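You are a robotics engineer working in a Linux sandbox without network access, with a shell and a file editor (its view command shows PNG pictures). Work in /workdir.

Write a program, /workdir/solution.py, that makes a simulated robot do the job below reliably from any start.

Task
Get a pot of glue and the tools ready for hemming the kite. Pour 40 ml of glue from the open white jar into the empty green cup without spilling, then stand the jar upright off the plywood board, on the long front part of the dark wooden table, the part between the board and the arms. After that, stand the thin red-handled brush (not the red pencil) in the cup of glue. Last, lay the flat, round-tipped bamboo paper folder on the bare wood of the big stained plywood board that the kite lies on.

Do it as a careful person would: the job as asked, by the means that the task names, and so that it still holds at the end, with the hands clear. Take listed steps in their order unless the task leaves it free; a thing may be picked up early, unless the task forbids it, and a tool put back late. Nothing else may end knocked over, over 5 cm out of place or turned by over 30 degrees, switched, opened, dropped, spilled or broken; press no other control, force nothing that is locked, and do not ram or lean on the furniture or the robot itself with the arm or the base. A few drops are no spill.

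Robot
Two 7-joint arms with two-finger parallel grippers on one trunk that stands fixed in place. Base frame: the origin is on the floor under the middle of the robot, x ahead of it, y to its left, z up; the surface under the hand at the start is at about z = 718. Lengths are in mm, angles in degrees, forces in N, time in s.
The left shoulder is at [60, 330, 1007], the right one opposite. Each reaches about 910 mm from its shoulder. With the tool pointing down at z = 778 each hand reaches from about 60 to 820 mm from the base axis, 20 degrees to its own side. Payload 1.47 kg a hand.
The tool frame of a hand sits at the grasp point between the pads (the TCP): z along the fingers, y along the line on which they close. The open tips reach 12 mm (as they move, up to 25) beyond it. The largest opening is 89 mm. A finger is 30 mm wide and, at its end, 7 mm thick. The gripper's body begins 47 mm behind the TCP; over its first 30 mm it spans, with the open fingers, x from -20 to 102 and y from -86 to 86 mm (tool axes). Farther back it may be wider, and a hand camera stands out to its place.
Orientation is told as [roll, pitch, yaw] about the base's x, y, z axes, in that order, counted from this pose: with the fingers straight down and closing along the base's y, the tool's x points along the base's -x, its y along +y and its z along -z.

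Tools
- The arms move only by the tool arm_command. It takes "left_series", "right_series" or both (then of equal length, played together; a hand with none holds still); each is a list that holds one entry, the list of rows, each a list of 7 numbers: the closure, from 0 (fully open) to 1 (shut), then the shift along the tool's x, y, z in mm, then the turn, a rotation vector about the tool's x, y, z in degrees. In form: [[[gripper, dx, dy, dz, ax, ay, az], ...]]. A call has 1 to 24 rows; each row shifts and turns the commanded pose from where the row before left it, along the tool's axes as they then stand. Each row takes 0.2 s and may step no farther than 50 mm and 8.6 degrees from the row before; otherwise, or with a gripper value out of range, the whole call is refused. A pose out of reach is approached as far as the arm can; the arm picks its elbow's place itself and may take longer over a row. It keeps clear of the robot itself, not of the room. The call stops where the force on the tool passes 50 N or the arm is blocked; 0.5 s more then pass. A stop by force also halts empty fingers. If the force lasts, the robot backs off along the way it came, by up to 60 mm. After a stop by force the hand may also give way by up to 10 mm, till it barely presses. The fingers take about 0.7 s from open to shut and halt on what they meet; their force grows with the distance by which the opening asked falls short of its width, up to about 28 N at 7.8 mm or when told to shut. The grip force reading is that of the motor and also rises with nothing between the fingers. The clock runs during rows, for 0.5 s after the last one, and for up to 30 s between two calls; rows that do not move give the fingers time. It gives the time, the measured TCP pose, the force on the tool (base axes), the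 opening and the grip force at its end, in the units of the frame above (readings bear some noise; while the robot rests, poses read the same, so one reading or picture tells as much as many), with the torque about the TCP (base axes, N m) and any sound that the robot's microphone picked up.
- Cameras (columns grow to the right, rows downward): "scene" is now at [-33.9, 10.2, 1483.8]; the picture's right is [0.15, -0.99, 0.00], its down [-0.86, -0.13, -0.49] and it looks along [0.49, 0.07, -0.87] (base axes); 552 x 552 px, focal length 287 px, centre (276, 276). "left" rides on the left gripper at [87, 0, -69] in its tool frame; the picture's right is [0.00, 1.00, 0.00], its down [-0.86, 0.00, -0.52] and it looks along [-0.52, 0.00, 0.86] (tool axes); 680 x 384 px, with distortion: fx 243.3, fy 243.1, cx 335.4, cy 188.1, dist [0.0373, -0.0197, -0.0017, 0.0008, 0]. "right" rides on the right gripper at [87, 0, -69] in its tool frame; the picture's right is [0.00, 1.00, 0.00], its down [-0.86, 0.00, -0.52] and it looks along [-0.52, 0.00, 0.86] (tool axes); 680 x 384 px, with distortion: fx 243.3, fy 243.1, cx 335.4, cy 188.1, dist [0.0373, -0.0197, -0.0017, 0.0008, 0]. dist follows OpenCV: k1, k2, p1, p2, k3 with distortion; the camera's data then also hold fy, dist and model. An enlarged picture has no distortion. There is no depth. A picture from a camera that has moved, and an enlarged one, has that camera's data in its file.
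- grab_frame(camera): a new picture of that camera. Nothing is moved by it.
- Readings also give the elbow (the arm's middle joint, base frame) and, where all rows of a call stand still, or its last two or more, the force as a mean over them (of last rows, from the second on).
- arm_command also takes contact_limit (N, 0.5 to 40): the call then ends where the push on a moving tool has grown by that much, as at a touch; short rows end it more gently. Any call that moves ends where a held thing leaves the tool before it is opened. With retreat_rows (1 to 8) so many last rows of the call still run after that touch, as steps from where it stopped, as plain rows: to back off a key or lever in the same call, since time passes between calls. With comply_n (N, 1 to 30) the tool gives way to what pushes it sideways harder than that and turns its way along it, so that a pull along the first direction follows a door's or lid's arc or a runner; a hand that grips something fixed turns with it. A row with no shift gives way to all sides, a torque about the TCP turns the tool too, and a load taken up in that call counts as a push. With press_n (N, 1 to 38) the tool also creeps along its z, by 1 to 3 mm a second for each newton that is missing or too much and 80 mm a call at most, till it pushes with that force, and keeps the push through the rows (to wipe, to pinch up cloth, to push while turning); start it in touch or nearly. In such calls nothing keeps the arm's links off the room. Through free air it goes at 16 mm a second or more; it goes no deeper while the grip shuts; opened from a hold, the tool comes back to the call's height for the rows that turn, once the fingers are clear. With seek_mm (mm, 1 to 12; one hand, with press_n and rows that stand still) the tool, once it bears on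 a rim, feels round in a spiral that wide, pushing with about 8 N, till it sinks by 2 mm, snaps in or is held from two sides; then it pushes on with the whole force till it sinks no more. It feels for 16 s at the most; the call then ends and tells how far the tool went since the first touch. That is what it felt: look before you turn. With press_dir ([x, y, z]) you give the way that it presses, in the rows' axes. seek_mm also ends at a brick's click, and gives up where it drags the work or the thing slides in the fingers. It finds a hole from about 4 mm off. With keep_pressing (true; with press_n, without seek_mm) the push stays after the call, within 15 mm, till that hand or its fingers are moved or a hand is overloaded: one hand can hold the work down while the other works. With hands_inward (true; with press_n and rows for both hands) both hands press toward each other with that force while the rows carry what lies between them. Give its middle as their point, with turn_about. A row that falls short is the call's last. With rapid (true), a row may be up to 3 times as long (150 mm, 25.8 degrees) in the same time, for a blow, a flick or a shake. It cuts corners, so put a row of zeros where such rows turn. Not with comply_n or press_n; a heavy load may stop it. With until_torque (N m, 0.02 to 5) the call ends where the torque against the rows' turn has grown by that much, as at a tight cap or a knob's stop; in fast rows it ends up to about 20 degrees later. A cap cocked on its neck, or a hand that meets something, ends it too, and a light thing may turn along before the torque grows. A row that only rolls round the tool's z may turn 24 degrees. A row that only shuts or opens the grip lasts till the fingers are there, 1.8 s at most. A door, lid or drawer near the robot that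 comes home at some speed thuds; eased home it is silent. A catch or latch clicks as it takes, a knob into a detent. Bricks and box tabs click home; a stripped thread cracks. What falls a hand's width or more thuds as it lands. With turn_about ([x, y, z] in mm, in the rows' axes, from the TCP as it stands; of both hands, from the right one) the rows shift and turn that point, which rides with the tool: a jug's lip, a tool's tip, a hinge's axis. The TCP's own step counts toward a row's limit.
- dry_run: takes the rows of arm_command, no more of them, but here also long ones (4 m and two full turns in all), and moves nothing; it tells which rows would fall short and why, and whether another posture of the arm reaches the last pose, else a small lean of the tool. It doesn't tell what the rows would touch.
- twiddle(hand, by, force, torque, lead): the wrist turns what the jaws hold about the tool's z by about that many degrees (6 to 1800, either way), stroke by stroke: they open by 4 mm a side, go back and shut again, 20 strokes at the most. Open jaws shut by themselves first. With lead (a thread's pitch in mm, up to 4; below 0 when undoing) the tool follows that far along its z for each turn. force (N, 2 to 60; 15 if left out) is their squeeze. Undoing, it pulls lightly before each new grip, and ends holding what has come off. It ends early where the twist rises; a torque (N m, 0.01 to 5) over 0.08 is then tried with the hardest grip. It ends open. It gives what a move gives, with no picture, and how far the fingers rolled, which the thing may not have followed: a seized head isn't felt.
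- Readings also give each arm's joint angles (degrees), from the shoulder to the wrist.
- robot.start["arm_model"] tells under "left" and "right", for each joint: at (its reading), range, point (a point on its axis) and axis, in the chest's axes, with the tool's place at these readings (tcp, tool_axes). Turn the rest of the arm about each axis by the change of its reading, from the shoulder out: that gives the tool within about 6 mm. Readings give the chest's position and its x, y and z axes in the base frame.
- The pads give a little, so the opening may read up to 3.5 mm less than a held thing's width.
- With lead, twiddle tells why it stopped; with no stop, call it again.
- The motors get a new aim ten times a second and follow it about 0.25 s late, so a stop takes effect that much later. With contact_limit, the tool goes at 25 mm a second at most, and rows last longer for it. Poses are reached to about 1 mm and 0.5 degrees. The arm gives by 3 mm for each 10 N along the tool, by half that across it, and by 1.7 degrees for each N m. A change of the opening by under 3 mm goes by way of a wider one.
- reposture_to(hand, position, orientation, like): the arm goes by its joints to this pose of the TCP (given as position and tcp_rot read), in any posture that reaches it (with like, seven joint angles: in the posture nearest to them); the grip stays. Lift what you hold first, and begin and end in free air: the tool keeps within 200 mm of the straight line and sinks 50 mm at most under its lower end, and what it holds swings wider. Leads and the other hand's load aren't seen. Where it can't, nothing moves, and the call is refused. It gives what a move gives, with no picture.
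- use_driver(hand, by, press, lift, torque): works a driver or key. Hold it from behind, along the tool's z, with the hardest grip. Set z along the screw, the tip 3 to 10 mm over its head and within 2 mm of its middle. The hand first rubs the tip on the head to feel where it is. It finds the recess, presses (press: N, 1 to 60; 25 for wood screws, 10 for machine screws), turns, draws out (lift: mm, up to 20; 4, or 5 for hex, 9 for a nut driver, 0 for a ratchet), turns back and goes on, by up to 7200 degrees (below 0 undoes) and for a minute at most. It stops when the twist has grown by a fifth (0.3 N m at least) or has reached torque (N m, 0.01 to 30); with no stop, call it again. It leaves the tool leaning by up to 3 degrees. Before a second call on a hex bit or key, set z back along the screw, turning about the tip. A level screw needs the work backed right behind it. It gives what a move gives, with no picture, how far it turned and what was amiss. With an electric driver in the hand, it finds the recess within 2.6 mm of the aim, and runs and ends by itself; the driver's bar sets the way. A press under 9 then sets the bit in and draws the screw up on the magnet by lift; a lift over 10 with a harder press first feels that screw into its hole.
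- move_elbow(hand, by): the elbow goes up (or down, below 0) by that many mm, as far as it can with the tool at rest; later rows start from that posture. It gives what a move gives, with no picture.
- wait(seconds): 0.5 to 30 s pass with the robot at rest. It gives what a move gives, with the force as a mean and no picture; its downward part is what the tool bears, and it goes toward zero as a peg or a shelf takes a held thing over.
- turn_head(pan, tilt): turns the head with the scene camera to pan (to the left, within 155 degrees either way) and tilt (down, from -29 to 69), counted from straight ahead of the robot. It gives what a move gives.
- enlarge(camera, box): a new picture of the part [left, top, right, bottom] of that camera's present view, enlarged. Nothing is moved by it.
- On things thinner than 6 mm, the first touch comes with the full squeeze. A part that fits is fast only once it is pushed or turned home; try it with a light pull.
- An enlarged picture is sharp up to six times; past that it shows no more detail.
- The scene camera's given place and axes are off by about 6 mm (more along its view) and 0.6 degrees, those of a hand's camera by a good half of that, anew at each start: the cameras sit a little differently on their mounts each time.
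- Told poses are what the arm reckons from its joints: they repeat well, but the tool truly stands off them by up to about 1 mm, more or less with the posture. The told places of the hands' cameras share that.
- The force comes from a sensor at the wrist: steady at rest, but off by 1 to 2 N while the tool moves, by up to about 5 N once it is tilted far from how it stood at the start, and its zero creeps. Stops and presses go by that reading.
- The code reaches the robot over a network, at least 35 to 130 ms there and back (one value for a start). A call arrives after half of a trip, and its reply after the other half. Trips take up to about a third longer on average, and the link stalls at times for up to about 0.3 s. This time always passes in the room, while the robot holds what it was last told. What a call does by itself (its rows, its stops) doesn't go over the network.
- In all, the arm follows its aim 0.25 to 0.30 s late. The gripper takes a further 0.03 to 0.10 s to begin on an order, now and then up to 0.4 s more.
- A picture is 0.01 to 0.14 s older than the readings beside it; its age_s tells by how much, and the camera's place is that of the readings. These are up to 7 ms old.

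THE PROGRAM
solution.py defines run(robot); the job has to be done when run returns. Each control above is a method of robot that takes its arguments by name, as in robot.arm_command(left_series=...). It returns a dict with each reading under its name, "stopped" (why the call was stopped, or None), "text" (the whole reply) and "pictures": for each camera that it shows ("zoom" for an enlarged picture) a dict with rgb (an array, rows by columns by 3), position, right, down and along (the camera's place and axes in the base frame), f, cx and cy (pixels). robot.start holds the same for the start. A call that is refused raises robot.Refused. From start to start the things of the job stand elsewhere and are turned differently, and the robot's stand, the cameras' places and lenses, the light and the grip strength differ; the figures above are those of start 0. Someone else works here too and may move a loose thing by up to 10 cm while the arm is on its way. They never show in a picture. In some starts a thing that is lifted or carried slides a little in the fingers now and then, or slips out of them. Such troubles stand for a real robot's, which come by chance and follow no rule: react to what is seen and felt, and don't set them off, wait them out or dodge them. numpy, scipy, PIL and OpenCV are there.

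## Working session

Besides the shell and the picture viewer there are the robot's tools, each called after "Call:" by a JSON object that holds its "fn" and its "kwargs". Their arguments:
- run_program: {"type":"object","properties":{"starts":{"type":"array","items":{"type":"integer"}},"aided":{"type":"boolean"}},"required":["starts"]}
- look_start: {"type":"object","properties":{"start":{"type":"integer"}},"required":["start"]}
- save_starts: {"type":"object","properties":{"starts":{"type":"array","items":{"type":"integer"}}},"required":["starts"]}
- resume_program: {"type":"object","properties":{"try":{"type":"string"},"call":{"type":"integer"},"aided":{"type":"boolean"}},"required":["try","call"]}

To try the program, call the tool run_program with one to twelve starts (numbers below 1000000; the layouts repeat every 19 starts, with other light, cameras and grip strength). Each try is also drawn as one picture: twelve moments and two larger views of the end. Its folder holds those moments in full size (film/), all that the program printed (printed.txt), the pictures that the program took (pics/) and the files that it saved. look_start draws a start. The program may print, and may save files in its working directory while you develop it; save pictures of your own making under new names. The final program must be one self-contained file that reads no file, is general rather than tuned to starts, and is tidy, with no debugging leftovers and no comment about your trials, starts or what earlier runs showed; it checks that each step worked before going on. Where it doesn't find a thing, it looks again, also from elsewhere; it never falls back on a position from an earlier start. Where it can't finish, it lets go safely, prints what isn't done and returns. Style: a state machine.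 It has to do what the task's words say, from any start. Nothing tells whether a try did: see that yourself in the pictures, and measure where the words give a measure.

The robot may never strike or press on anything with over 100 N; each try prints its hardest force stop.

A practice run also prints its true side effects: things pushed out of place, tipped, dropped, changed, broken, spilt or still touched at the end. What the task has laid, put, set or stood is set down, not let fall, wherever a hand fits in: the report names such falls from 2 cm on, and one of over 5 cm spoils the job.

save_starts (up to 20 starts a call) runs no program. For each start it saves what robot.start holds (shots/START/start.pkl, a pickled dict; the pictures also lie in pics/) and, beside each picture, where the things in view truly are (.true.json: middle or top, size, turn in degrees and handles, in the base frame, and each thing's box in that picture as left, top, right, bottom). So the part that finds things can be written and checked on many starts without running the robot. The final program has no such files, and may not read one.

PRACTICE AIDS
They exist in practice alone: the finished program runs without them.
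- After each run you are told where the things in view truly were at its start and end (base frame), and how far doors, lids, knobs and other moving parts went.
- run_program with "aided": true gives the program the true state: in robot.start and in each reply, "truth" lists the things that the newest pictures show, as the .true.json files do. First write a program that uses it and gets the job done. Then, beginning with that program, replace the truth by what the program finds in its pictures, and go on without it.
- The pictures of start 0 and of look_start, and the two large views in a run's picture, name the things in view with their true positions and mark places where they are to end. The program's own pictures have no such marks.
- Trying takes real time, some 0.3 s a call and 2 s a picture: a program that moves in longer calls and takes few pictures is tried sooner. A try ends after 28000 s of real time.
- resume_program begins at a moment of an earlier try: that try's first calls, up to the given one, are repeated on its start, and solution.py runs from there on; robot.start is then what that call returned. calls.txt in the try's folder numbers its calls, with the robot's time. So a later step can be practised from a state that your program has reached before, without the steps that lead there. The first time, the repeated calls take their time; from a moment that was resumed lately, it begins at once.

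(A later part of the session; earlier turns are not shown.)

```bash
cd /workdir; cat dev/src/b_see.py
```

```text
# ---------------------------------------------------------------- pictures

class Picture:
    """A pinhole picture that is sampled at points of the room."""

    def __init__(self, shot):
        self.rgb = np.asarray(shot["rgb"], np.float32)
        self.position = np.array(shot["position"], float)
        self.axes = np.column_stack([shot["right"], shot["down"], shot["along"]]).astype(float)
        self.f = float(shot["f"])
        self.centre = np.array([shot["cx"], shot["cy"]], float)

    def project(self, points):
        local = (np.asarray(points) - self.position) @ self.axes
        return self.centre + self.f * local[..., :2] / np.maximum(local[..., 2:], 1.0)

    def shows(self, points):
        uv = self.project(points)
        return np.all((uv > 1) & (uv < np.array(self.rgb.shape[1::-1]) - 2), -1)

    def behind(self, point, z):
        """The point at the height z that lies in the same line of sight."""
        return self.position + (point - self.position) * (z - self.position[2]) / (point[2] - self.position[2])

    def sample(self, points):
        """The colours at a grid of points; outside the picture they are those of its border."""
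        uv = np.clip(self.project(points), -9, 2000).astype(np.float32)
        return cv2.remap(self.rgb, uv, None, cv2.INTER_LINEAR, borderMode=cv2.BORDER_REPLICATE)


def redness(rgb):
    """About 0.8 for the brush, 0.2 for wood, 0 for paper and glue, -0.8 for the cup."""
    return np.log((rgb[..., 0] + 4) / (rgb[..., 1] + 4))


def yellowness(rgb):
    """About 0.3 for wood and bamboo, 0 for paper, metal, the jar and the cup."""
    return np.log((rgb[..., 1] + 4) / (rgb[..., 2] + 4))


def paleness(rgb):
    return np.log(rgb[..., 2] + 8)


def greenness(rgb):
    """From 0 to 1: how much a colour is the cup's."""
    return np.clip((-0.1 - redness(rgb)) / 0.35, 0, 1) * np.clip((0.27 - abs(yellowness(rgb))) / 0.1, 0, 1)


def is_red(rgb):
    return (redness(rgb) > 0.5) & (yellowness(rgb) < 0.55) & (rgb[..., 0] > 30)


def grid(centre, along, halves, step):
    """A level rectangle of points: rows follow each other along `along`, columns to its left."""
    a, b = (np.arange(-round(half / step), round(half / step) + 1) * step for half in halves)
    return centre + a[:, None, None] * along + b[:, None] * np.cross(UP, along)


def chart(area, z, step):
    return grid(at_height(area.mean(0), z), level(0), (area[1] - area[0])[:2] / 2, step)


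def ring_mean(image, inner, outer, step):
    reach = math.ceil(outer / step)
    radius = np.hypot(*np.mgrid[-reach:reach + 1, -reach:reach + 1]) * step
    kernel = ((radius >= inner) & (radius <= outer)).astype(np.float32)
    return cv2.filter2D(image.astype(np.float32), -1, kernel / kernel.sum(), borderType=cv2.BORDER_CONSTANT)


def peak(score):
    return np.unravel_index(np.argmax(score), score.shape)


def steepest_rise(profiles, positions, blur):
    """Where each profile rises most steeply, and by how much it rises there."""
    slope = ndimage.gaussian_filter1d(profiles, blur, axis=1, order=1, mode="nearest")
    at = np.clip(slope.argmax(1), 1, len(positions) - 2)
    before, top, after = (slope[np.arange(len(slope)), at + k] for k in (-1, 0, 1))
    fraction = np.clip((after - before) / np.maximum(2 * (2 * top - before - after), 1e-9), -1, 1)
    return np.interp(at + fraction, np.arange(len(positions)), positions), top * blur * 2.5


def fit_circle(picture, channel, least, centre, radius, reaches):
    """Fit a level circle to the edge where the channel rises outward; give its centre and the share seen.

    The circle's distance from the camera follows from its size in the picture.
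    """
    angles = around(90)
    outward = circle(np.zeros(3), 1.0, angles)
    share, expected = 0.0, np.linalg.norm(centre - picture.position)
    for reach in reaches:
        distance = np.linalg.norm(centre - picture.position)
        radii = radius + np.linspace(-reach, reach, 41)
        points = centre + radii[:, None] * outward[:, None]
        blur = max(0.5, distance / picture.f) * 20 / reach
        edge, rise = steepest_rise(channel(picture.sample(points)), radii, min(blur, 8))
        good = (rise > least) & (abs(edge - radius) < 0.9 * reach) & picture.shows(points).all(1)
        if good.sum() < 20:
            return centre, 0.0
        found = (edge[:, None] * outward)[good, :2]

        def misfit(v):
            return np.linalg.norm(found - v[:2], axis=1) - radius - v[2]

        shift = least_squares(misfit, np.zeros(3), loss="cauchy", f_scale=0.12 * reach).x
        share = np.sum(abs(misfit(shift)) < 1.3) / len(angles)
        centre = picture.position + (centre + [*shift[:2], 0] - picture.position) * radius / (radius + shift[2])
    return centre, share * (abs(np.linalg.norm(centre - picture.position) / expected - 1) < 0.15)


# ---------------------------------------------------------------- the things

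def find_rim(picture, near):
    rim, share = fit_circle(picture, lambda rgb: -greenness(rgb), 0.35, near, CUP_RIM, (9, 5, 3))
    return rim if share > 0.3 else None


def find_cup(picture, area):
    """A green ring at the height of the rim, with no green around its far side."""
    points = chart(area, TABLE_Z + CUP_HEIGHT, 2)
    green = greenness(picture.sample(points)) * picture.shows(points)
    score = ring_mean(green, 31, 36, 2) - 0.6 * ring_mean(green, 41, 47, 2)
    best = peak(score)
    rim = find_rim(picture, points[best]) if score[best] > 0.35 else None
    return None if rim is None else Thing(picture.behind(rim, TABLE_Z + CUP_HEIGHT) - CUP_HEIGHT * UP)


def jar_likeness(picture, mouths):
    """How well a white ring around a grey hollow shows at each of the places."""
    angles = around(16)
    shape = np.vstack([circle(np.zeros(3), radius, angles) for radius in (JAR_MOUTH - 2.3, 18.0, 8.0)])
    rgb = picture.sample(mouths[:, None] + shape)
    ring, hollow = paleness(rgb[:, :16]), paleness(rgb[:, 16:32])
    tint = np.maximum(abs(redness(rgb) - 0.02) - 0.09, 0) + np.maximum(abs(yellowness(rgb) - 0.06) - 0.13, 0)
    darkness = np.maximum(np.median(ring, 1) - np.median(paleness(rgb[:, 16:]), 1) - 1.3, 0)
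    return np.sort(np.clip(ring - hollow, -0.3, 0.5), 1)[:, :12].mean(1) - 5 * tint.mean(1) - darkness


def find_jar(picture, area):
    points = chart(area, BOARD_Z + JAR_HEIGHT - 1, 2)
    rgb = picture.sample(points)
    white = (rgb[..., 2] > 95) & (yellowness(rgb) < 0.17) & (abs(redness(rgb)) < 0.17) & picture.shows(points)
    mouths = points[ring_mean(white, 23, 29, 2) > 0.6]
    if not len(mouths):
        return None
    score = np.concatenate([jar_likeness(picture, part) for part in np.array_split(mouths, 1 + len(mouths) // 20000)])
    if score.max() < 0.1:
        return None
    mouth, share = fit_circle(picture, paleness, 0.12, mouths[score.argmax()], JAR_BORE, (5, 3))
    if share < max(0.4, 0.1 / score.max()):
        return None
    return Thing(picture.behind(mouth, BOARD_Z - 1 + JAR_HEIGHT) - JAR_HEIGHT * UP)


def ferrule_likeness(picture, end, outward):
    """How well a grey ferrule and tan bristles go on from an end of the red handle."""
    def colour(ahead, aside):
        patch = grid(end + ahead * outward + aside * np.cross(UP, outward), outward, (5, 2), 1)
        return np.median(picture.sample(patch), (0, 1))

    def standing_out(ahead):
        return min(np.abs(np.log((colour(ahead, 0) + 4) / (colour(ahead, aside) + 4))).max() for aside in (-12, 12))

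    ferrule, bristles = colour(9, 0), colour(27, 0)
    grey = 0.2 - abs(yellowness(ferrule) - 0.02) - abs(redness(ferrule) - 0.02)
    tan = min(yellowness(bristles) - 0.1, redness(bristles), 0.3 - redness(bristles), paleness(bristles) - 3.8)
    return min(grey, 0.15) + min(tan, 0.05) + 0.3 * min(standing_out(9), 0.3) + 0.3 * min(standing_out(27), 0.2)


def find_brush(picture, area):
    """A thin red rod, no longer than the handle, with a ferrule and bristles at one end."""
    points = chart(area, BOARD_Z + 4, 1)
    rgb = cv2.GaussianBlur(picture.sample(points), (0, 0), 1)
    red = is_red(rgb) & picture.shows(points)
    labels, _ = ndimage.label(cv2.dilate(red.astype(np.uint8), np.ones((7, 7), np.uint8)))
    brushes = []
    for number, box in enumerate(ndimage.find_objects(labels), 1):
        rod = points[box][red[box] & (labels[box] == number)]
        if len(rod) < 120:
            continue
        middle = rod.mean(0)
        along, across, _ = np.linalg.svd(rod - middle, full_matrices=False)[2]
        low, high = np.percentile((rod - middle) @ along, [0.3, 99.7])
        if 40 < high - low < BRUSH_HANDLE + 12 and np.std((rod - middle) @ across) < 4:
            for end, outward in ((middle + high * along, along), (middle + low * along, -along)):
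                likeness = ferrule_likeness(picture, end, outward)
                if likeness > 0.05:
                    brush = Thing(end - (BRUSH_HANDLE - BRUSH_LENGTH / 2) * outward, outward)
                    brushes.append((likeness + (high - low) / 1000, brush))
    return max(brushes, key=lambda brush: brush[0])[1] if brushes else None


def best_bar(picture, area, headings, step):
    """The best match of a tan bar of the folder's size that is paler than what lies around it."""
    best, bar = -np.inf, None
    half = np.linalg.norm(area[1] - area[0]) / 2 + FOLDER_LENGTH / 2
    for heading in headings:
        points = grid(at_height(area.mean(0), BOARD_Z + 5), level(heading), (half, half), step)
        rgb = picture.sample(points)

        def mean(image, length, width):
            return cv2.blur(image, (int(width / step) // 2 * 2 + 1, int(length / step) // 2 * 2 + 1))

        def at(image, along, aside=0):
            return np.roll(image, (-round(along / step), -round(aside / step)), (0, 1))

        pale = paleness(rgb)
        inside, line, cross = mean(pale, 24, 14), mean(pale, 24, 3), mean(pale, 5, 8)
        flank = np.minimum(inside - np.maximum(at(line, 0, 14), at(line, 0, -14)), 0.6)
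        flanks = np.sort([at(flank, along) for along in (-48, -24, 0, 24, 48)], 0)
        ends = np.minimum([at(cross, way * 68) - at(cross, way * 80) for way in (-1, 1)], 0.6)
        colour = mean(rgb, 120, 12)
        tint = np.maximum(abs(yellowness(colour) - 0.27) - 0.1, 0) + np.maximum(abs(redness(colour) - 0.13) - 0.1, 0)
        sharp = mean(at(line, 0, 8) + at(line, 0, -8) - at(line, 0, 14) - at(line, 0, -14), 100, 1)
        score = 0.6 * flanks[:3].mean(0) + 0.4 * ends.mean(0) + 0.05 * sharp - 5 * tint
        within = np.all((points[..., :2] >= area[0, :2]) & (points[..., :2] <= area[1, :2]), -1)
        score[~(within & picture.shows(points))] = -np.inf
        if score.max() > best:
            best, bar = score.max(), Thing(points[peak(score)], level(heading))
    return best, bar


def find_folder(picture, area):
    _, bar = best_bar(picture, area, range(0, 180, 6), 2.8)
    if bar is None:
        return None
    score, bar = best_bar(picture, square_around(bar.at, 10), heading_of(bar.along) + np.arange(-4.5, 5, 1.5), 1)
    return bar if score > 0.42 else None


FINDERS = {"cup": find_cup, "jar": find_jar, "brush": find_brush, "folder": find_folder}


# ---------------------------------------------------------------- glue, holds and surfaces

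def cup_bore(z):
    return CUP_BORE_FLOOR + (z - CUP_FLOOR) * (CUP_BORE_TOP - CUP_BORE_FLOOR) / (CUP_HEIGHT - CUP_FLOOR)


def glue_in_cup(picture, rim):
    """The millilitres in the cup, from the height at which the pale glue meets the wall; None if unclear."""
    def wall(z, angles):
        return circle(rim, cup_bore(z), angles) + (z - CUP_HEIGHT)[..., None] * UP

    angles, heights = around(90), np.arange(-4, 40, 0.25)
    darkness = -np.log(picture.sample(wall(*np.meshgrid(heights, angles)))[..., 0] + 15)
    edge, rise = steepest_rise(darkness, heights, 4)
    found, outward = wall(edge, angles), circle(np.zeros(3), 1.0, angles)
    sight = picture.position - found
    sight /= sight[:, 2:]
    slant = cup_bore(1.0) - cup_bore(0.0) - np.sum(sight * outward, 1)
    past_rim = np.linalg.norm(found + sight * (CUP_HEIGHT - edge)[:, None] - rim, axis=1) < CUP_BORE_TOP - 2
    under_green = greenness(picture.sample(wall(edge + 35, angles)[None]))[0] > 0.3
    good = past_rim & under_green & picture.shows(found) & (rise > 0.12) & (slant > 0.1) & (abs(edge - 18) < 20)
    if good.sum() < 12:
        return None

    def misfit(v):
        off = ((edge - v[0]) * slant - outward[:, :2] @ v[1:])[good] / 0.3
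        return np.r_[np.sign(off) * np.sqrt(np.log1p(off ** 2)) / 3, v[1:] / 0.25]

    z = least_squares(misfit, [np.median(edge[good]), 0, 0]).x[0]
    return max(0.0, math.pi * cup_bore((z + CUP_FLOOR) / 2) ** 2 * (z - CUP_FLOOR) / 1000)


def is_brush_in_cup(picture, cup):
    """Whether the red handle shows in the cup's opening."""
    points = chart(square_around(cup.at, CUP_RIM), TABLE_Z + CUP_HEIGHT, 1)
    inside = np.linalg.norm(points[..., :2] - cup.at[:2], axis=-1) < CUP_BORE_TOP - 2
    return np.sum(is_red(picture.sample(points)) & inside) > 25


def find_held_jar(picture, pose):
    """The hold of a jar by the middle of its mouth, its axis running through the TCP; or None."""
    radii = np.array([JAR_BORE - 1.5, JAR_BORE + 1.5, JAR_MOUTH - 1.5, JAR_MOUTH + 1.5])
    rings = circle(np.zeros(3), radii[:, None], around(24)).reshape(-1, 3)

    def best(dips, asides, heights):
        options = []
        for dip in dips:
            axes = tool_axes(0, dip)
            mouths = np.array(list(product([0], asides, heights)))
            pale = paleness(picture.sample(in_room(pose, (mouths[:, None] + rings) @ axes))).reshape(-1, 4, 24)
            edges = np.clip(pale[:, 1] - pale[:, 0], -0.2, 0.4) + np.clip(pale[:, 2] - pale[:, 3], -0.2, 0.4)
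            score = edges.mean(1)
            options.append((score.max(), dip, *mouths[score.argmax(), 1:]))
        return max(options)

    _, dip, aside, height = best(JAR_GRIP_DIP + np.arange(-30, 31, 2), np.arange(-8, 9, 1.6), np.arange(4, 66, 2.0))
    near = np.linspace(-2, 2, 9)
    score, dip, aside, height = best(dip + near, aside + near, height + near)
    return Hold(np.array([0, aside, height]) @ tool_axes(0, dip), dip) if score > 0.35 else None


def gap_strip(pose):
    """The strip between the finger tips along which a pinched brush runs: its x values and its points."""
    xs = np.arange(-190.0, 90.0)
    return xs, in_room(pose, [[(x, y, BRUSH_DEPTH) for y in range(-14, 15)] for x in xs])


def find_held_brush(picture, pose):
    """The hold of the brush by its tip, from where the ends of its handle show between the fingers; or None."""
    xs, strip = gap_strip(pose)
    red = (np.sum(is_red(picture.sample(strip)), 1) >= 3) & picture.shows(strip[:, 14])
    total = np.cumsum(red - 0.4)
    last = np.argmax(total - np.minimum.accumulate(total))
    first = np.argmin(total[:last + 1])
    if last - first < 70:
        return None
    eye = in_tool(pose, picture.position)
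    seen = np.array([[xs[first] + 0.5, 0, BRUSH_DEPTH], [xs[last] + 0.5, 0, BRUSH_DEPTH]]) - eye

    def along(grip, dip, distances):
        return [0, 0, BRUSH_DEPTH] + np.outer(grip - np.array(distances), tool_axes(0, dip)[2])

    grip, dip = least_squares(lambda v: np.cross(along(*v, (BRUSH_HANDLE, 0)) - eye, seen)[:, 1], [BRUSH_GRIP, 0]).x
    return Hold(along(grip, dip, [BRUSH_LENGTH])[0], dip) if 5 < grip < 58 and abs(dip) < 25 else None


def is_cup_under_brush(picture, pose):
    """Whether the cup's green shows between the fingers on both sides of the brush's lower end."""
    xs, strip = gap_strip(pose)
    green = greenness(picture.sample(strip[(xs > -130) & (xs < -85)])) > 0.3
    return min(green[:, :14].mean(), green[:, 15:].mean()) > 0.1


class Surfaces:
    """Where the table and the board are bare, from a picture of the whole work area."""

    STEP = 4

    def __init__(self, picture):
        self.points = chart(WORK_AREA, TABLE_Z + 1, self.STEP)
        rgb = cv2.medianBlur(picture.sample(self.points), 3)
        red, yellow, light = redness(rgb), yellowness(rgb), rgb[..., 1]
        light = light / np.median(light[self.points[..., 0] < FRONT_PART])
        seen = picture.shows(self.points)
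        tan = seen & (red > 0) & (red < 0.5) & (yellow > 0.13) & (yellow < 0.7) & (light > 1.55)
        self.table = self.mended(seen & (red > 0.05) & (red < 0.5) & (light > 0.55) & (light < 1.6))
        self.stain = seen & (red <= 0) & (light > 0.9) & ((light < 2.4) | (yellow > 0.13))
        self.board = self.mended(tan | self.stain)
        self.black = ndimage.binary_opening(seen & (light < 0.5), np.ones((7, 7)))
        disc = (ring_mean(tan, 0, 20, self.STEP) > 0.85) & (ring_mean(self.table, 32, 44, self.STEP) > 0.75)
        discs, count = ndimage.label(disc & (self.points[..., 0] > FRONT_PART))
        self.posts = [picture.behind(self.points[discs == k + 1].mean(0), TABLE_Z + 40) for k in range(count)]

    @staticmethod
    def mended(mask):
        return ~ndimage.binary_opening(~mask, np.ones((3, 3)))

    def at(self, image, points):
        cells = (points[..., :2] - self.points[0, 0, :2]) / self.STEP
        return ndimage.map_coordinates(image.astype(float), np.moveaxis(cells, -1, 0), order=1)

    def room(self, mask, points):
        """How far the points lie inside the mask."""
        return self.at(ndimage.distance_transform_edt(np.pad(mask, 1))[1:-1, 1:-1] * self.STEP, points)

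    def columns(self):
        """The trestles' posts and black things, which may stand up from the table, as upright columns."""
        black = [(x, y, 10, TABLE_Z + 45) for x, y, _ in self.points[::5, ::5][self.black[::5, ::5]]]
        return black + [(x, y, 40, top) for x, y, top in self.posts]

    def is_on_table(self, jar):
        return jar.at[0] < FRONT_PART and self.at(self.table, circle(jar.at, JAR_RADIUS + 16, around(36))).mean() > 0.3

    def is_on_board(self, folder):
        frame = grid(folder.at, folder.along, (FOLDER_LENGTH / 2 + 8, FOLDER_WIDTH / 2 + 10), 3)
        return self.at(self.board, np.vstack([frame[0], frame[-1], frame[:, 0], frame[:, -1]])).mean() > 0.95

    def places_for_jar(self, cup, folder, side):
        """Bare places on the table's front part, beyond the cup and away from the folder; the best first."""
        def cost(place):
            crowding = max(0, 170 - apart(place, cup.at)) + (max(0, 215 - apart(place, folder.at)) if folder else 0)
            return apart(place, cup.at + [-130, -170 * side, 0]) + 5 * crowding

        places = self.points[::8, ::8].reshape(-1, 3) - UP
        free = (self.room(self.table, places) > 65) & (places[:, 0] < FRONT_PART - 65)
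        return sorted(places[free], key=cost)[:50]

    def places_on_board(self):
        """Places on the board's bare wood, well away from its edges and from what lies on it; the best first."""
        middles, options = self.points[::5, ::5].reshape(-1, 3), []
        for heading in range(0, 180, 30):
            bars = middles[:, None] + np.linspace(-0.5, 0.5, 11)[:, None] * FOLDER_LENGTH * level(heading)
            room = self.room(self.board, bars).min(1)
            stained = np.clip(35 - self.room(~self.stain, bars), 0, 25).mean(1)
            score = np.minimum(room, 55) - 2 * stained - 0.2 * np.maximum(bars[..., 0].max(1) - 740, 0)
            options += [(score[i], Thing(at_height(middles[i], BOARD_Z), level(heading))) for i in np.flatnonzero(room > 28)]
        places = []
        for _, place in sorted(options, key=lambda option: -option[0]):
            if all(apart(place.at, other.at) > 35 or place.along @ other.along < 0.99 for other in places):
                places.append(place)
        return places[:16]
```

```bash
cd /workdir; cat dev/src/z_log.py; cat dev/s1.py; cat dev/s5.py; ls runs
```

```text
# ================= logging scaffolding (practice only)
import json, os, builtins, time as _time
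def print(*a):
    with open("dbg.txt", "a") as f:
        builtins.print(*a, file=f)
    if not str(a[0]).startswith(" ") and not (len(a) > 1 and a[1] == "call"):
        builtins.print(*[str(x)[:90] for x in a])
NAMES = {"jar": "glue jar", "cup": "rinse cup", "brush": "glue brush", "folder": "bamboo paper folder"}
TRUTH = {}
LOG = []
CUR = {"n": 0}
_call = Link.call
def call(self, control, **arguments):
    CUR["n"] += 1
    reply = _call(self, control, **arguments)
    if reply.get("stopped"):
        print("   stop", CUR["n"], control, reply["stopped"][:75], reply[JOB.arm.name + "_position"], reply[JOB.arm.name + "_contact_force"])
    if control == "dry_run" and "every row" not in reply["text"]:
        print("   dry", CUR["n"], reply["text"][:250])
    for line in reply["text"].split("\n"):
        if "sound" in line or "heard" in line:
            print("   ", CUR["n"], line)
    if reply.get("pictures"):
        seen = {t["name"]: t for t in reply.get("truth", [])}
        for k, n in NAMES.items():
            if n in seen:
                old = TRUTH.get(n)
                if old and JOB.held != k and np.linalg.norm(np.array(old["centre"]) - seen[n]["centre"]) > 2:
                    print("   moved", CUR["n"], JOB.state.name, k, old["centre"], old["yaw"], "->", seen[n]["centre"], seen[n]["yaw"], seen[n]["tilt"])
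        TRUTH.update(seen)
        LOG.append(dict(n=CUR["n"], state=JOB.state.name, held=JOB.held, arm=JOB.arm.name, camera=arguments.get("camera"), done=int(sum(JOB.done.values())),
                        p=JOB.arm.pose.p.tolist(), R=JOB.arm.pose.R.tolist(), opening=JOB.arm.opening, time=self.readings["time"],
                        truth={k: seen.get(n) for k, n in {**NAMES, "board": "plywood work board"}.items()}))
        json.dump(LOG, open("log.json", "w"))
    return reply
Link.call = call
def spy(name, after):
    f = getattr(Job, name)
    def wrapped(self, *a, **k):
        r = f(self, *a, **k)
        after(self, r, *a)
        return r
    setattr(Job, name, wrapped)
def err(name, thing):
    t = TRUTH.get(NAMES[name])
    return (thing.at[:2] - (t["centre"][:2] if t else 0)).round(1) if thing else None
for _n, _f in list(FINDERS.items()):
    def _w(picture, area, f=_f, n=_n):
        r = f(picture, area)
        LOG[-1].setdefault("finds", []).append([n, area.tolist(), None if r is None else r.at.tolist()])
        json.dump(LOG, open("log.json", "w"))
        return r
    FINDERS[_n] = _w
spy("confirm", lambda self, r, name, *a: print("   confirm", CUR["n"], name, err(name, r)))
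spy("glimpse", lambda self, r, name, *a: print("   glimpse", CUR["n"], name, err(name, r)))
spy("align_head", lambda self, r, *a: print("   head", self.head.correction.round(1)))
def after_level(self, r):
    LOG[-1]["tag"] = f"{self.state.name[:4]} {self.tilt:.1f} {self.glue:.1f}"
    print("   level", CUR["n"], self.state.name, f"tilt {self.tilt:.1f} true", TRUTH.get("glue jar", {}).get("tilt"), f"ml {self.glue:.1f}", r, "hold", self.hold.point.round(1), round(self.hold.dip, 1))
spy("read_level", after_level)
spy("watch_brush", lambda self, r: print("   brush", CUR["n"], self.hold.point.round(1), round(self.hold.dip, 1)))
spy("take_jar", lambda self, r: print("   lens error", self.lens_error.round(1)))
def after_jar(self, r):
    t = TRUTH.get("glue jar")
    print("   jar", CUR["n"], r and (r.point.round(1).tolist(), round(float(r.dip))), t and (in_tool(self.arm.pose, t["centre"]).round().tolist(), round(dip_of(self.arm.pose) - t["tilt"])))
spy("see_jar", after_jar)
for state in State:
    if state is not State.DONE:
        def wrapped(self, f=getattr(Job, state.name.lower()), state=state):
            print(state.name, "call", CUR["n"], "t", self.link.readings["time"], "cpu", round(_time.process_time()), self.arm.name, np.round(self.arm.reading("joint angles")).astype(int).tolist(), "w", self.arm.opening)
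            return f(self)
        setattr(Job, state.name.lower(), wrapped)
def run(robot):
    global JOB
    JOB = Job(robot)
    JOB.run()
    print("END t", JOB.link.readings["time"])
import sys; sys.path.insert(0,'/workdir/dev')
from data import *
ims=[]
for e in entries(sys.argv[1]):
    if 'tag' in e:
        im=load(e['file'])['rgb']; s=260/max(im.shape[:2]); ims.append(label(cv2.resize(im,None,fx=s,fy=s,interpolation=cv2.INTER_AREA),e['tag']))
sheet(ims,7,'/workdir/pics/m.png')
import sys; sys.path.insert(0,'/workdir/dev')
from data import *
exec(''.join(open('/workdir/dev/src/'+n+'.py').read() for n in ('a_head','b_see','c_arm','d_plan')))
R={}
for e in entries(sys.argv[1]):
    r=R.setdefault(e['run'],dict(pour=[],rest=[],head=[],hand=[]))
    if 'tag' in e and e['tag'][:4]=='POUR': r['pour']=[e['tag'].split()[-1]]
    if 'tag' in e and e['tag'][:4]=='CHEC': r['rest'].append(e['tag'].split()[-1])
    if e['done'] in (1,2) and any(f[0]=='cup' and f[2] for f in e.get('finds',[])) and (e['camera']!='scene' or e['k']>1):
        P=Picture(load(e['file'])); at=np.array([f[2] for f in e['finds'] if f[0]=='cup' and f[2]][0])
        rim=find_rim(P,at+CUP_HEIGHT*UP)
        if rim is None: continue
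        g=glue_in_cup(P,rim); d=P.position-rim
        if g is not None: r['head' if e['camera']=='scene' else 'hand'].append(f"{g:.0f}"+('' if e['camera']=='scene' else f"@{math.degrees(math.atan2(apart(P.position,rim),d[2])):.0f}"))
for k,r in R.items(): print(k,*[f"{a}={','.join(b)}" for a,b in r.items()])
002_start0
003_start0
004_start0
005_start0
006_start0
007_start0
008_start0
008_start3
009_start0
009_start10
009_start15
009_start3
010_start20
010_start21
010_start23
010_start24
010_start25
010_start26
010_start28
010_start30
010_start32
010_start33
010_start36
010_start37
011_start15
012_start0
012_start10
012_start21
012_start3
013_start0
013_start3
014_start14
014_start15
014_start25
014_start3
014_start30
014_start36
015_start0
015_start2
015_start25
015_start3
016_start0
016_start25
016_start3
```

```bash
cd /workdir; cat dev/data.py; python3 dev/s5.py '01[3-6]*'; python3 dev/s1.py 016_start3
```

```text
import json, glob, os, sys, numpy as np, cv2
def load(f):
    p = json.load(open(f[:-4]+'.json'))
    p['rgb'] = cv2.imread(f)[:,:,::-1].copy()
    return p
def entries(pattern):
    for d in sorted(glob.glob('/workdir/runs/'+pattern)):
        if not os.path.exists(d+'/log.json'): continue
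        log = json.load(open(d+'/log.json'))
        files = sorted(f for f in glob.glob(d+'/pics/*.png') if not os.path.basename(f).startswith('000'))
        assert len(files)==len(log), (d,len(files),len(log))
        k=0; last=None
        for e,f in zip(log,files):
            k = k+1 if e['state']==last else 0
            last=e['state']
            e['file']=f; e['k']=k; e['run']=os.path.basename(d)
            yield e
def sheet(ims, cols, out, w=None):
    H=max(i.shape[0] for i in ims); W=max(i.shape[1] for i in ims)
    rows=(len(ims)+cols-1)//cols
    S=np.zeros((rows*H,cols*W,3),np.uint8)
    for n,i in enumerate(ims):
        i=np.nan_to_num(i).clip(0,255).astype(np.uint8)
        if i.ndim==2: i=np.dstack([i]*3)
        S[n//cols*H:n//cols*H+i.shape[0], n%cols*W:n%cols*W+i.shape[1]]=i
    if w: S=cv2.resize(S,(w,int(S.shape[0]*w/S.shape[1])),interpolation=cv2.INTER_AREA)
    cv2.imwrite(out,S[:,:,::-1])
def label(im,t):
    im=np.ascontiguousarray(np.nan_to_num(im).clip(0,255).astype(np.uint8))
    if im.ndim==2: im=np.dstack([im]*3)
    cv2.putText(im,t,(4,18),0,0.6,(255,0,255),2); return im
013_start0 pour=41.7 rest=39.1 head= hand=
013_start3 pour=45.2 rest=43.8 head= hand=
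014_start14 pour=47.2 rest=29.5,33.6,40.6 head=39,39,44 hand=37@30
014_start15 pour=43.7 rest=40.8 head=42,42,45 hand=44@44,43@41,45@31
014_start25 pour=36.2 rest=34.9,36.2,83.5 head=85,79,82,79,82,79,82,79,82,78,82,79,82,78,82,78,82,78,82,78,82,78,82,79,82,79,82,80,82,79,82 hand=
014_start3 pour=43.3 rest=39.4 head=47,47 hand=37@32
014_start30 pour=41.3 rest=42.1 head=42,42,46 hand=33@33
014_start36 pour=45.3 rest=31.1,40.5 head=38,38,44 hand=25@12,22@35
015_start0 pour=34.7 rest=38.1 head=42,42,42,42,47 hand=42@40,42@38,45@27,42@37,45@30
015_start2 pour=44.7 rest=39.1 head=41,45 hand=40@35
015_start25 pour=43.9 rest=46.3 head=50,50,50 hand=50@41,49@43
015_start3 pour=43.6 rest=43.2 head=45,43,44 hand=48@35
016_start0 pour=46.4 rest=40.9 head=44,44,47 hand=44@34
016_start25 pour=40.4 rest=41.1 head=40 hand=44@43,45@24,44@45,44@24
016_start3 pour=43.5 rest=37.2 head=45,45,45,47 hand=33@34
```

View /workdir/pics/m.png

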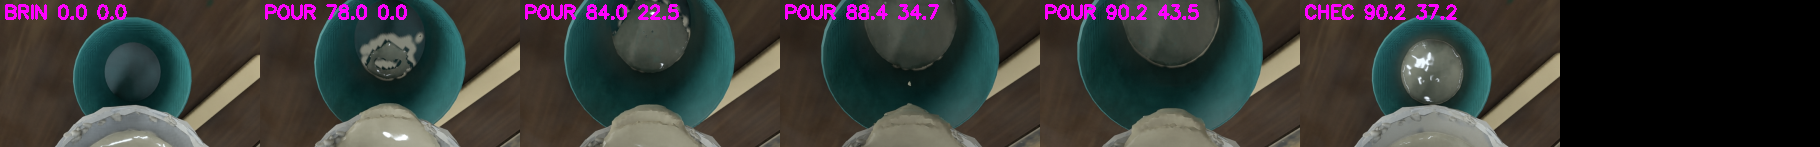

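```bash
cd /workdir; cat dev/src/c_arm.py; cat dev/src/z_exp1.py | head -40
```

```text
# ---------------------------------------------------------------- arms

def hand_spheres(opening):
    """The hand as spheres (x, y, z, radius) in the tool frame."""
    spheres = [(0, 0, -72, 26), (-42, 0, -97, 22), (93, 0, -76, 20), (65, 0, -105, 12),
               (0, 0, -180, 42), (0, 0, -225, 45), (0, 0, -262, 48)]
    for s in (-1, 1):
        spheres += [(0, s * (opening / 2 + 2), z, 14) for z in (8, -10, -26)]
        spheres += [(0, s * (40 + 0.36 * opening), -58, 15), (0, s * (24 + 0.42 * opening), -38, 14),
                    (12, s * 40, -59, 14), (-12, s * 40, -59, 14),
                    (0, s * 28, -72, 26), (0, s * 22, -105, 33), (0, s * 15, -135, 38)]
    return np.array(spheres, float)


def rod_spheres(one_end, other_end, radius):
    return np.column_stack([np.linspace(one_end, other_end, 10), np.full(10, radius)])


def finger_reach(opening):
    """How far the finger tips stand out beyond the TCP."""
    return 25.0 - 13.0 * (opening / 89.0) ** 3


def least_gap(centres, radii, columns):
    """The least gap between spheres and upright columns (x, y, radius, top)."""
    columns = np.asarray(columns, float)
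    beside = np.linalg.norm(centres[:, None, :2] - columns[:, :2], axis=2) - columns[:, 2]
    above = centres[:, 2:] - columns[:, 3]
    return (np.hypot(np.maximum(beside, 0), np.maximum(above, 0)) - radii[:, None]).min()


def clearance(poses, spheres, columns):
    """The least gap between the columns and spheres that are carried through the poses."""
    columns = np.array(columns, float)
    return min(least_gap(in_room(pose, spheres[:, :3]), spheres[:, 3], columns)
               for pose in subdivide(poses[0], poses, 20, 10))


class Link:
    """The robot, with its latest readings."""

    def __init__(self, robot):
        self.robot = robot
        self.readings = dict(robot.start)

    def call(self, control, **arguments):
        try:
            reply = getattr(self.robot, control)(**arguments)
        except self.robot.Refused as refusal:
            raise Refusal(f"{control} was refused: {refusal}") from None
        self.readings.update(reply)
        return reply

    def wait(self, seconds):
        self.call("wait", seconds=seconds)

    def enlarge(self, camera, frame, points):
        """An enlarged picture of the part of the camera's view that holds the points."""
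        height, width = frame.rgb.shape[:2]
        uv = frame.project(points)
        low = np.clip(uv.min(0), 0, [width - 40, height - 40])
        high = np.clip(uv.max(0), low + 40, [width, height])
        box = [int(v) for v in (*low, *high)]
        return Picture(self.call("enlarge", camera=camera, box=box)["pictures"]["zoom"])


class Arm:
    """One arm: its kinematics, its moves, its gripper and its camera."""

    FULL_OPENING = 89.0
    SPARE_TRAVEL = np.radians([8, 8, 8, 2, 8, 8, 8])
    LEAST_BEND = math.radians(26)
    # Spheres of the forearm: back from the wrist, out along the wrist's hinge, radius.
    FOREARM = np.array([(0, 0, 48), (0, 55, 50), (60, 55, 45), (120, 45, 48), (190, 10, 58), (260, 0, 60)], float)

    def __init__(self, link, name):
        self.link, self.name = link, name
        self.side = 1 if name == "left" else -1
        start = link.robot.start
        model, chest = start["arm_model"][name], np.array(start["chest position"])
        self.rest = np.radians(model["at"])
        self.limits = np.radians(model["range"])
        self.axes = np.array([unit(np.array(axis)) for axis in model["axis"]])
        self.crosses = np.array([np.cross(np.eye(3), axis) for axis in self.axes])
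        self.points = np.array(model["point"]) + chest
        self.home = Pose(np.array(model["tcp"]) + chest, np.array(model["tool_axes"]).T)
        self.shoulder = self.points[1]
        self.closure = 0.0
        self.lens = Picture(start["pictures"][name])
        self.lens_place = in_tool(self.pose, self.lens.position)
        self.lens_axes = self.pose.R.T @ self.lens.axes

    def reading(self, what):
        return self.link.readings[f"{self.name}_{what}"]

    @property
    def pose(self):
        turned = Rotation.from_euler("xyz", self.reading("tcp_rot"), degrees=True).as_matrix()
        return Pose(np.array(self.reading("position"), float), turned @ TOOL_DOWN)

    @property
    def joints(self):
        return np.radians(self.reading("joint angles"))

    @property
    def opening(self):
        return self.reading("gripper_width")

    def bearing(self, point):
        return heading_of(point - self.shoulder)

    def above(self, pose):
        """The pose in free air over the given one, drawn toward the shoulder where that is far away."""
        excess = np.clip(apart(pose.p, self.shoulder) - 640, 0, 110)
        return raised(shifted(pose, -excess * level(self.bearing(pose.p))), FREE_Z)

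    def forward(self, q):
        """The tool's pose, the joints' axes and points on these axes, at the joint angles q."""
        R, t = np.eye(3), np.zeros(3)
        axes, points = np.empty((7, 3)), np.empty((7, 3))
        for i, angle in enumerate(q - self.rest):
            axes[i], points[i] = R @ self.axes[i], R @ self.points[i] + t
            K = self.crosses[i]
            R = R @ (np.eye(3) + math.sin(angle) * K + (1 - math.cos(angle)) * K @ K)
            t = points[i] - R @ self.points[i]
        return Pose(R @ self.home.p + t, R @ self.home.R), axes, points

    def forearm_gap(self, q, columns):
        """The least gap between the forearm and the table or the columns."""
        _, axes, points = self.forward(q)
        centres, radii = points[5] + self.side * self.FOREARM[:, :2] @ axes[4:6], self.FOREARM[:, 2]
        return min(least_gap(centres, radii, columns), (centres[:, 2] - radii).min() - BOARD_Z)

    def ease(self, q):
        """How far the posture is from the joints' stops and from a stretched elbow; below 0 it is too near."""
        spare = np.minimum(q - self.limits[:, 0], self.limits[:, 1] - q) - self.SPARE_TRAVEL
        return min(spare.min(), q[3] - self.LEAST_BEND)

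    def solve(self, goal, q, rounds, weights=np.ones(7)):
        """Joint angles near q that reach the goal, or None."""
        for _ in range(rounds):
            pose, axes, points = self.forward(q)
            error = np.r_[(goal.p - pose.p) / 300, turn_vector(goal.R @ pose.R.T)]
            if np.linalg.norm(error) < 2e-3:
                return np.radians(wrap(np.degrees(q)))
            J = np.vstack([np.cross(axes, pose.p - points).T / 300, axes.T])
            step = weights * (J.T @ np.linalg.solve((J * weights) @ J.T + 1e-3 * np.eye(6), error))
            q = q + step * min(1.0, 0.4 / np.abs(step).max())
        return None

    def posture(self, goal):
        """A posture for the goal with the elbow up and the wrist bent its roomy way, or None."""
        swing = -self.side * self.bearing(goal.p)
        weights = np.array([1, 1, 0.1, 1, 1, 1, 4.0])
        for twist, (lift, bend, roll) in product((0, 35, -35), ((30, 95, 0), (30, 95, 80), (30, 95, -80), (-20, 140, 0))):
            q = self.solve(goal, np.radians([swing - twist, lift, twist, bend, roll, 60, -1.5 * roll]), 40, weights)
            if q is not None and self.ease(q) > 0 and math.degrees(q[5]) > 12 and abs(math.degrees(q[2])) < 60:
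                return q
        return None

    def trace(self, q, poses, columns):
        """The posture after following the poses from q; None where the arm could not, or its forearm is in the way."""
        if q is None:
            return None
        least_ease, least_room = min(0.0, self.ease(q) - 0.05), min(40.0, self.forearm_gap(q, columns) - 2)
        for pose in subdivide(self.forward(q)[0], poses, 50, 12):
            reached = self.solve(pose, q, 12)
            if reached is None or np.abs(reached - q).max() > 1.0:
                return None
            q = reached
            if self.ease(q) < least_ease or self.forearm_gap(q, columns) < least_room:
                return None
        return q

    def rows(self, path):
        rows, last = [], self.pose
        for pose in path:
            spin = np.degrees(turn_vector(last.R.T @ pose.R))
            rows.append([self.closure, *in_tool(last, pose.p).tolist(), *spin.tolist()])
            last = pose
        return rows

    def send(self, rows, **options):
        return self.link.call("arm_command", **{f"{self.name}_series": [rows]}, **options)["stopped"]

    def can_follow(self, poses):
        """Ask the robot whether the arm reaches all of the poses from where it is."""
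        reply = self.link.call("dry_run", **{f"{self.name}_series": [self.rows(poses)]})
        return not any("would fall short" in name for name in reply)

    def follow(self, poses, step, turn, options):
        path = subdivide(self.pose, poses, step, turn)
        for first in range(0, len(path), 24):
            stopped = self.send(self.rows(path[first:first + 24]), **options)
            if stopped:
                raise Blocked(f"the {self.name} arm was stopped: {stopped}")

    def is_at(self, goal, distance, angle):
        return np.linalg.norm(self.pose.p - goal.p) < distance and angle_between(self.pose.R, goal.R) < angle

    def move(self, *poses, step=40.0, turn=8.0, **options):
        """Follow the poses in straight lines and make sure of arriving."""
        self.follow(poses, step, turn, options)
        if self.is_at(poses[-1], 20, 8) and not self.is_at(poses[-1], 5, 2.5):
            self.follow(poses[-1:], 5, 2, options)
        if not self.is_at(poses[-1], 6, 3):
            raise Blocked(f"the {self.name} arm fell short of its goal")

    def rise(self, back=0.0):
        """Back off along the fingers and go up into free air; ending a little short of it does no harm."""
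        if back:
            self.follow([backed_off(self.pose, back)], 15, 8, {})
        if self.pose.p[2] < FREE_Z - 5:
            self.follow([self.above(self.pose)], 30, 8, {})
        if self.pose.p[2] < FREE_Z - 40:
            raise Blocked(f"the {self.name} arm did not get clear of the table")

    def touch_down(self, z, slack):
        """Creep down until the tool meets something, which has to happen within `slack` of the height z."""
        for _ in range(5):
            depths = np.arange(1.4, self.pose.p[2] - z + slack + 6, 1.4)[:24]
            met = self.send(self.rows(shifted(self.pose, -depth * UP) for depth in depths), contact_limit=3.5)
            if self.pose.p[2] < z - slack:
                raise Setback(f"the {self.name} hand did not meet the surface")
            if met and self.pose.p[2] < z + slack:
                return
        raise Blocked(f"the {self.name} hand met something above the surface")

    def swing_to(self, goal, q):
        """Go to the goal in the posture q; both ends must be well above everything."""
        try:
            self.reposture(goal, q)
        except Refusal:
            halfway = Pose(at_height((goal.p + self.pose.p) / 2, 1080.0), tool_axes(self.bearing(goal.p), 90))
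            self.reposture(halfway, self.posture(halfway))
            self.reposture(goal, q)

    def reposture(self, goal, q):
        orientation = Rotation.from_matrix(goal.R @ TOOL_DOWN).as_euler("xyz", degrees=True)
        like = {} if q is None else {"like": np.degrees(q).tolist()}
        reply = self.link.call("reposture_to", hand=self.name, position=goal.p.tolist(),
                               orientation=orientation.tolist(), **like)
        if reply["stopped"]:
            raise Blocked(f"the {self.name} arm was stopped: {reply['stopped']}")
        if not self.is_at(goal, 15, 6):
            raise Blocked(f"the {self.name} arm fell short of its goal")

    def set_opening(self, opening):
        self.closure = float(np.clip(1 - opening / self.FULL_OPENING, 0, 1))
        self.send([[self.closure, 0, 0, 0, 0, 0, 0]])

    def look(self, points):
        """An enlarged picture of the points from the hand's camera."""
        pose = self.pose
        self.lens.position, self.lens.axes = in_room(pose, self.lens_place), pose.R @ self.lens_axes
        return self.link.enlarge(self.name, self.lens, points)

    def park(self):
        """Go to the side, out of the head camera's sight of the work."""
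        goal = Pose(np.array([400.0, 670.0 * self.side, 1080.0]), tool_axes(0, 90))
        if np.linalg.norm(self.pose.p - goal.p) > 20:
            self.swing_to(goal, self.posture(goal))

    def viewing_pose(self, target, heading, dip, distance):
        """The tool pose that puts the target in the upper middle of the camera's view."""
        R = tool_axes(heading, dip)
        sight = R @ self.lens_axes @ unit(np.array([0.0, -0.3, 1.0]))
        return Pose(target - distance * sight - R @ self.lens_place, R)


class Head:
    """The camera on the head; `correction` is added to its told place."""

    def __init__(self, link):
        self.link = link
        self.frame = None
        self.correction = np.zeros(3)

    def aim(self, point):
        eye = Picture(self.link.robot.start["pictures"]["scene"]).position
        tilt = math.degrees(math.atan2(eye[2] - point[2], apart(point, eye)))
        self.link.call("turn_head", pan=heading_of(point - eye), tilt=tilt)
        self.frame = Picture(self.link.call("grab_frame", camera="scene")["pictures"]["scene"])

    def look(self, points):
        picture = self.link.enlarge("scene", self.frame, points - self.correction)
        picture.position += self.correction
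        return picture

def dose(self, cup, heading):
    arm = self.arm
    def pose(t): return pour_pose(self.hold, cup, heading, t)
    def look(tag):
        arm.look(circle(cup.at + CUP_HEIGHT * UP, 48, np.arange(8) * math.pi / 4))
        LOG[-1]["tag"] = tag
    def wait(s):
        r = self.link.call("wait", seconds=s)
        return r[arm.name + "_mean force"]
    print("  W0", wait(4), wait(4))
    look("empty")
    for tilt in (85, 90, 93):
        arm.move(pose(70), pose(78), step=20, turn=4)
        arm.move(pose(tilt), step=20, turn=1.5)
        wait(3)
        look(f"at {tilt}")
        self.see_jar_in_hand()
        arm.move(pose(80), pose(70), pose(62), step=20, turn=4)
        F = []
        for k in range(5):
            look(f"after {tilt} {k}")
            F.append(wait(1.7))
        look(f"after {tilt} 5")
        print("  W", tilt, F, wait(4), "t", self.link.readings["time"])
    self.see_jar_in_hand()
Job.dose = dose
def set_jar_down(self, f=Job.set_jar_down):
    f(self)
    arm = self.arm
    cup = self.things["cup"]
    h = arm.bearing(cup.at)
    for dip, dist in ((70, 260), (62, 190), (45, 190)):
        arm.move(arm.viewing_pose(cup.at + 20 * UP, h, dip, dist + 60))
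        arm.look(circle(cup.at + CUP_HEIGHT * UP, 48, np.arange(8) * math.pi / 4))
        LOG[-1]["tag"] = f"view {dip}"
    json.dump(LOG, open("log.json", "w"))
    return State.DONE
Job.set_jar_down = set_jar_down
Job.TRIES = 2
```

```bash
cd /workdir; cat dev/src/d_plan.py; ls runs/016_start0; grep -h -i "wait" runs/016_start0/calls.txt | head -3
```

```text
# ---------------------------------------------------------------- planning

Route = namedtuple("Route", "arm poses first_posture last_posture")
LIFTS, BENDS = (0, 45, 100, 180), (0, 90, -90, 180, -180, 280, -280)


def route(arm, poses, columns, posture=None):
    """The poses as a route if the arm can follow them, from the posture given or from one that suits."""
    first = arm.posture(poses[0]) if posture is None else posture
    last = arm.trace(first, poses, columns)
    return None if last is None else Route(arm, poses, first, last)


def held_pose(hold, place, heading, tilt):
    """The tool pose that puts the held point at the place, the held thing tilted forward."""
    R = tool_axes(heading, hold.dip + tilt)
    return Pose(place - R @ hold.point, R)


def sideways(arm, point, angle):
    """The heading that turns from the arm's line of reach toward the other arm."""
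    return arm.bearing(point) - arm.side * angle


def take_routes(arms, postures, approaches, opening, columns, onward):
    """Ways to a grasp from which the thing can be carried on; roomy ones come first."""
    spheres = hand_spheres(opening)
    options = [(clearance(poses, spheres, columns), arm, posture, poses)
               for rank in zip(*map(approaches, arms)) for arm, posture, poses in zip(arms, postures, rank)]
    for gap, arm, posture, poses in sorted(options, key=lambda option: -min(option[0] // 8, 3)):
        found = route(arm, poses, columns, posture) if gap > 4 else None
        if found and any(onward(arm, found.last_posture, shifted(poses[-1], CARRY_HEIGHT * UP))):
            yield found


def glide(start, goal, lift, bend, spin):
    """A path from one pose to another that arches up by `lift`, bows to the left by `bend` and turns by `spin`."""
    left, shares = level(heading_of(goal.p - start.p) + 90), np.linspace(0, 1, 9)
    return [Pose(start.p + k * (goal.p - start.p) + bend * bow * left + lift * math.sqrt(bow) * UP,
                 tool_axes(facing(start) + k * spin, dip_of(start) + k * (dip_of(goal) - dip_of(start))))
            for k, bow in zip(shares, np.sin(math.pi * shares))]


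def carry_routes(arm, posture, start, endings, spheres, columns, has_room=lambda ending: True):
    """Ways to carry a thing over the table to one of the endings, which are lists of poses.

    Low and short ways and early endings come first.
    """
    room = min(30, clearance([start], spheres, columns) - 2)
    nearest_x = min(start.p[0], WORK_AREA[0, 0]) - 5

    @cache
    def is_usable(index):
        ending = endings[index]
        return clearance(ending[:1], spheres, columns) > room and has_room(ending) and route(arm, ending, columns)

    options = []
    for index, (goal, *_) in enumerate(endings):
        turn, descent = wrap(facing(goal) - facing(start)), max(0.0, start.p[2] - goal.p[2])
        for lift, bend, spin in product(LIFTS, BENDS, (turn, turn - math.copysign(360, turn))):
            cost = max(lift - descent / 2, lift / 10) / 4 + abs(bend) / 45 + abs(spin) / 70 + 12 * index / len(endings)
            options.append((cost, index, lift, bend, spin))
    for _, index, *shape in sorted(options):
        if is_usable(index):
            path = glide(start, endings[index][0], *shape)
            if min(pose.p[0] for pose in path) > nearest_x and clearance(path, spheres, columns) > room:
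                yield route(arm, path + endings[index], columns, posture)


def lip_of(hold):
    return Hold(hold.point + JAR_MOUTH * tool_axes(0, hold.dip)[0], hold.dip)


def jar_spheres(hold):
    axis = tool_axes(0, hold.dip)[2]
    jar = rod_spheres(hold.point - 25 * axis, hold.point - (JAR_HEIGHT - 18) * axis, JAR_RADIUS + 3)
    return np.vstack([hand_spheres(2 * JAR_RADIUS), jar])


JAR_HOLD = Hold((JAR_HEIGHT - JAR_GRIP_HEIGHT) * tool_axes(0, JAR_GRIP_DIP)[2], JAR_GRIP_DIP)


def jar_approaches(arm, jar):
    for angle in (35, 50, 20, 65, 80, 5, 95, -30, -50):
        heading = sideways(arm, jar.at, angle)
        grasp = Pose(jar.at + JAR_GRIP_HEIGHT * UP, tool_axes(heading, JAR_GRIP_DIP))
        lookout = shifted(raised(grasp, FREE_Z), -170 * level(heading))
        yield [lookout, backed_off(grasp, 85), backed_off(grasp, 52), grasp]


def lip_height(tilt):
    """How high above the table the lip has to be for the jar's side to clear the cup."""
    return CUP_HEIGHT + np.interp(tilt, [0, 30, 50, 60, 70, 80, 90], [115, 100, 64, 47, 36, 28, 23])


def pour_pose(hold, cup, heading, tilt, higher=0.0):
    """The tilted jar with its lip over the middle of the cup."""
    lip = cup.at + (lip_height(tilt) + higher) * UP + 3 * level(heading)
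    return held_pose(lip_of(hold), lip, heading, tilt)


POURING = ((DRY_TILT, 30), (DRY_TILT, 0), (80, 0), (95, 0), (108, 0))


def pour_routes(arm, posture, start, hold, cup, columns):
    """Upright and low to a lookout before the cup, and from there on to pouring."""
    endings = []
    for heading in (sideways(arm, cup.at, angle) for angle in (75, 90, 60, 105, 45)):
        lookout = held_pose(hold, cup.at - 150 * level(heading) + (JAR_HEIGHT + CARRY_HEIGHT) * UP, heading, 0)
        endings.append([lookout] + [pour_pose(hold, cup, heading, *stage) for stage in POURING])
    return carry_routes(arm, posture, start, endings, jar_spheres(hold), columns)


def jar_down_routes(arm, hold, places, columns, room, tilt):
    """Ways to stand the jar on one of the places and to leave it with that much room around the open hand."""
    endings = []
    for place, heading in places:
        down = held_pose(hold, place + JAR_HEIGHT * UP, heading, tilt)
        back = backed_off(down, 85)
        endings.append([shifted(down, CARRY_HEIGHT * UP), down, back, arm.above(back)])
    return carry_routes(arm, arm.joints, arm.pose, endings, jar_spheres(hold), columns,
                        lambda ending: clearance(ending, hand_spheres(Arm.FULL_OPENING), columns) > room)


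def flat_approach(arm, point, heading, dip, opening):
    """From above until the finger tips stand on the surface on either side of the point."""
    R = tool_axes(heading, dip)
    tips = at_height(point, TABLE_Z + 1 + 8 * abs(math.cos(math.radians(dip))))
    grasp = Pose(tips - finger_reach(opening) * R[:, 2], R)
    return [arm.above(grasp), shifted(grasp, 45 * UP), grasp]


def handle_approaches(arm, brush, opening):
    point = brush.at - (BRUSH_LENGTH / 2 - BRUSH_GRIP) * brush.along
    return [flat_approach(arm, point, heading_of(-brush.along), dip, opening) for dip in (90, 102, 78)]


def brush_hold(lifted):
    """The hold of the brush by its tip, once it is lifted straight up."""
    dip = dip_of(lifted) - 90
    return Hold(BRUSH_DEPTH * UP + (BRUSH_GRIP - BRUSH_LENGTH) * tool_axes(0, dip)[2], dip)


def brush_poses(hold, cup, heading, stages):
    """The poses for stages given as the tip's offset from the cup, its height, and the brush's lean."""
    return [held_pose(hold, cup.at + ahead * level(heading) + z * UP, heading, lean) for ahead, z, lean in stages]


BRUSH_TO_LOOKOUT = ((-330, CARRY_HEIGHT + 5, 90), (-230, 60, 50))
BRUSH_TO_RIM = ((-120, CUP_HEIGHT + 35, 28), (-2, CUP_HEIGHT + 30, 14))
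BRUSH_TO_FLOOR = ((-8, 40, 19), (-14, CUP_FLOOR + 5, 26))


def brush_routes(arm, posture, start, hold, cup, folder, columns):
    """Ways into the cup, which is the first column; those that lean the handle away from the folder come first."""
    def crowding(heading):
        return max(0.0, 170 - apart(cup.at + 70 * level(heading), folder.at)) if folder else 0.0

    rod = rod_spheres(hold.point, hold.point + BRUSH_LENGTH * tool_axes(0, hold.dip)[2], BRUSH_WIDTH)
    spheres, endings = np.vstack([hand_spheres(BRUSH_WIDTH), rod]), []
    for heading in sorted((sideways(arm, cup.at, angle) for angle in (70, 85, 55, 100, 40, -60, -80)), key=crowding):
        poses = brush_poses(hold, cup, heading, BRUSH_TO_LOOKOUT + BRUSH_TO_RIM + BRUSH_TO_FLOOR)
        if clearance(poses[1:], spheres, columns[1:]) > 15:
            raise_by = max(0.0, 30 - clearance(poses[:2], spheres, columns[1:]))
            endings.append([shifted(poses[0], raise_by * UP), *poses[1:], backed_off(poses[-1], 70)])
    return carry_routes(arm, posture, start, endings, spheres, columns)


def middle_approaches(arm, thing, opening):
    return [flat_approach(arm, thing.at + shift * thing.along, heading_of(way * thing.along), dip, opening)
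            for dip, shift, way in product((90, 70), (0, 25, -25, 45, -45), (1, -1))]


def middle_hold(lifted, thing):
    """The hold of a flat thing by the middle of its underside, once it is lifted straight up."""
    return Hold(in_tool(lifted, at_height(thing.at, TABLE_Z + 1 + CARRY_HEIGHT)), dip_of(lifted))


def board_routes(arm, posture, start, hold, places, columns):
    """Ways to lay a long flat thing on one of the places."""
    half = (FOLDER_LENGTH / 2 - 8) * tool_axes(0, hold.dip)[0]
    rod = rod_spheres(hold.point - half, hold.point + half, FOLDER_WIDTH / 2 + 2)
    spheres, endings = np.vstack([hand_spheres(50), rod]), []
    for place in places:
        headings = (heading_of(place.along), heading_of(-place.along))
        for heading in sorted(headings, key=lambda heading: abs(wrap(heading - facing(start)))):
            down = held_pose(hold, place.at, heading, 0)
            endings.append([shifted(down, CARRY_HEIGHT * UP), down, arm.above(down)])
    return carry_routes(arm, posture, start, endings, spheres, columns,
                        lambda ending: clearance(ending[1:], spheres, columns) > 25)
calls.txt
dbg.txt
film
film.png
log.json
pics
printed.txt
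solution.py
36 38.5 s wait
40 44.2 s wait
44 51.0 s wait
```

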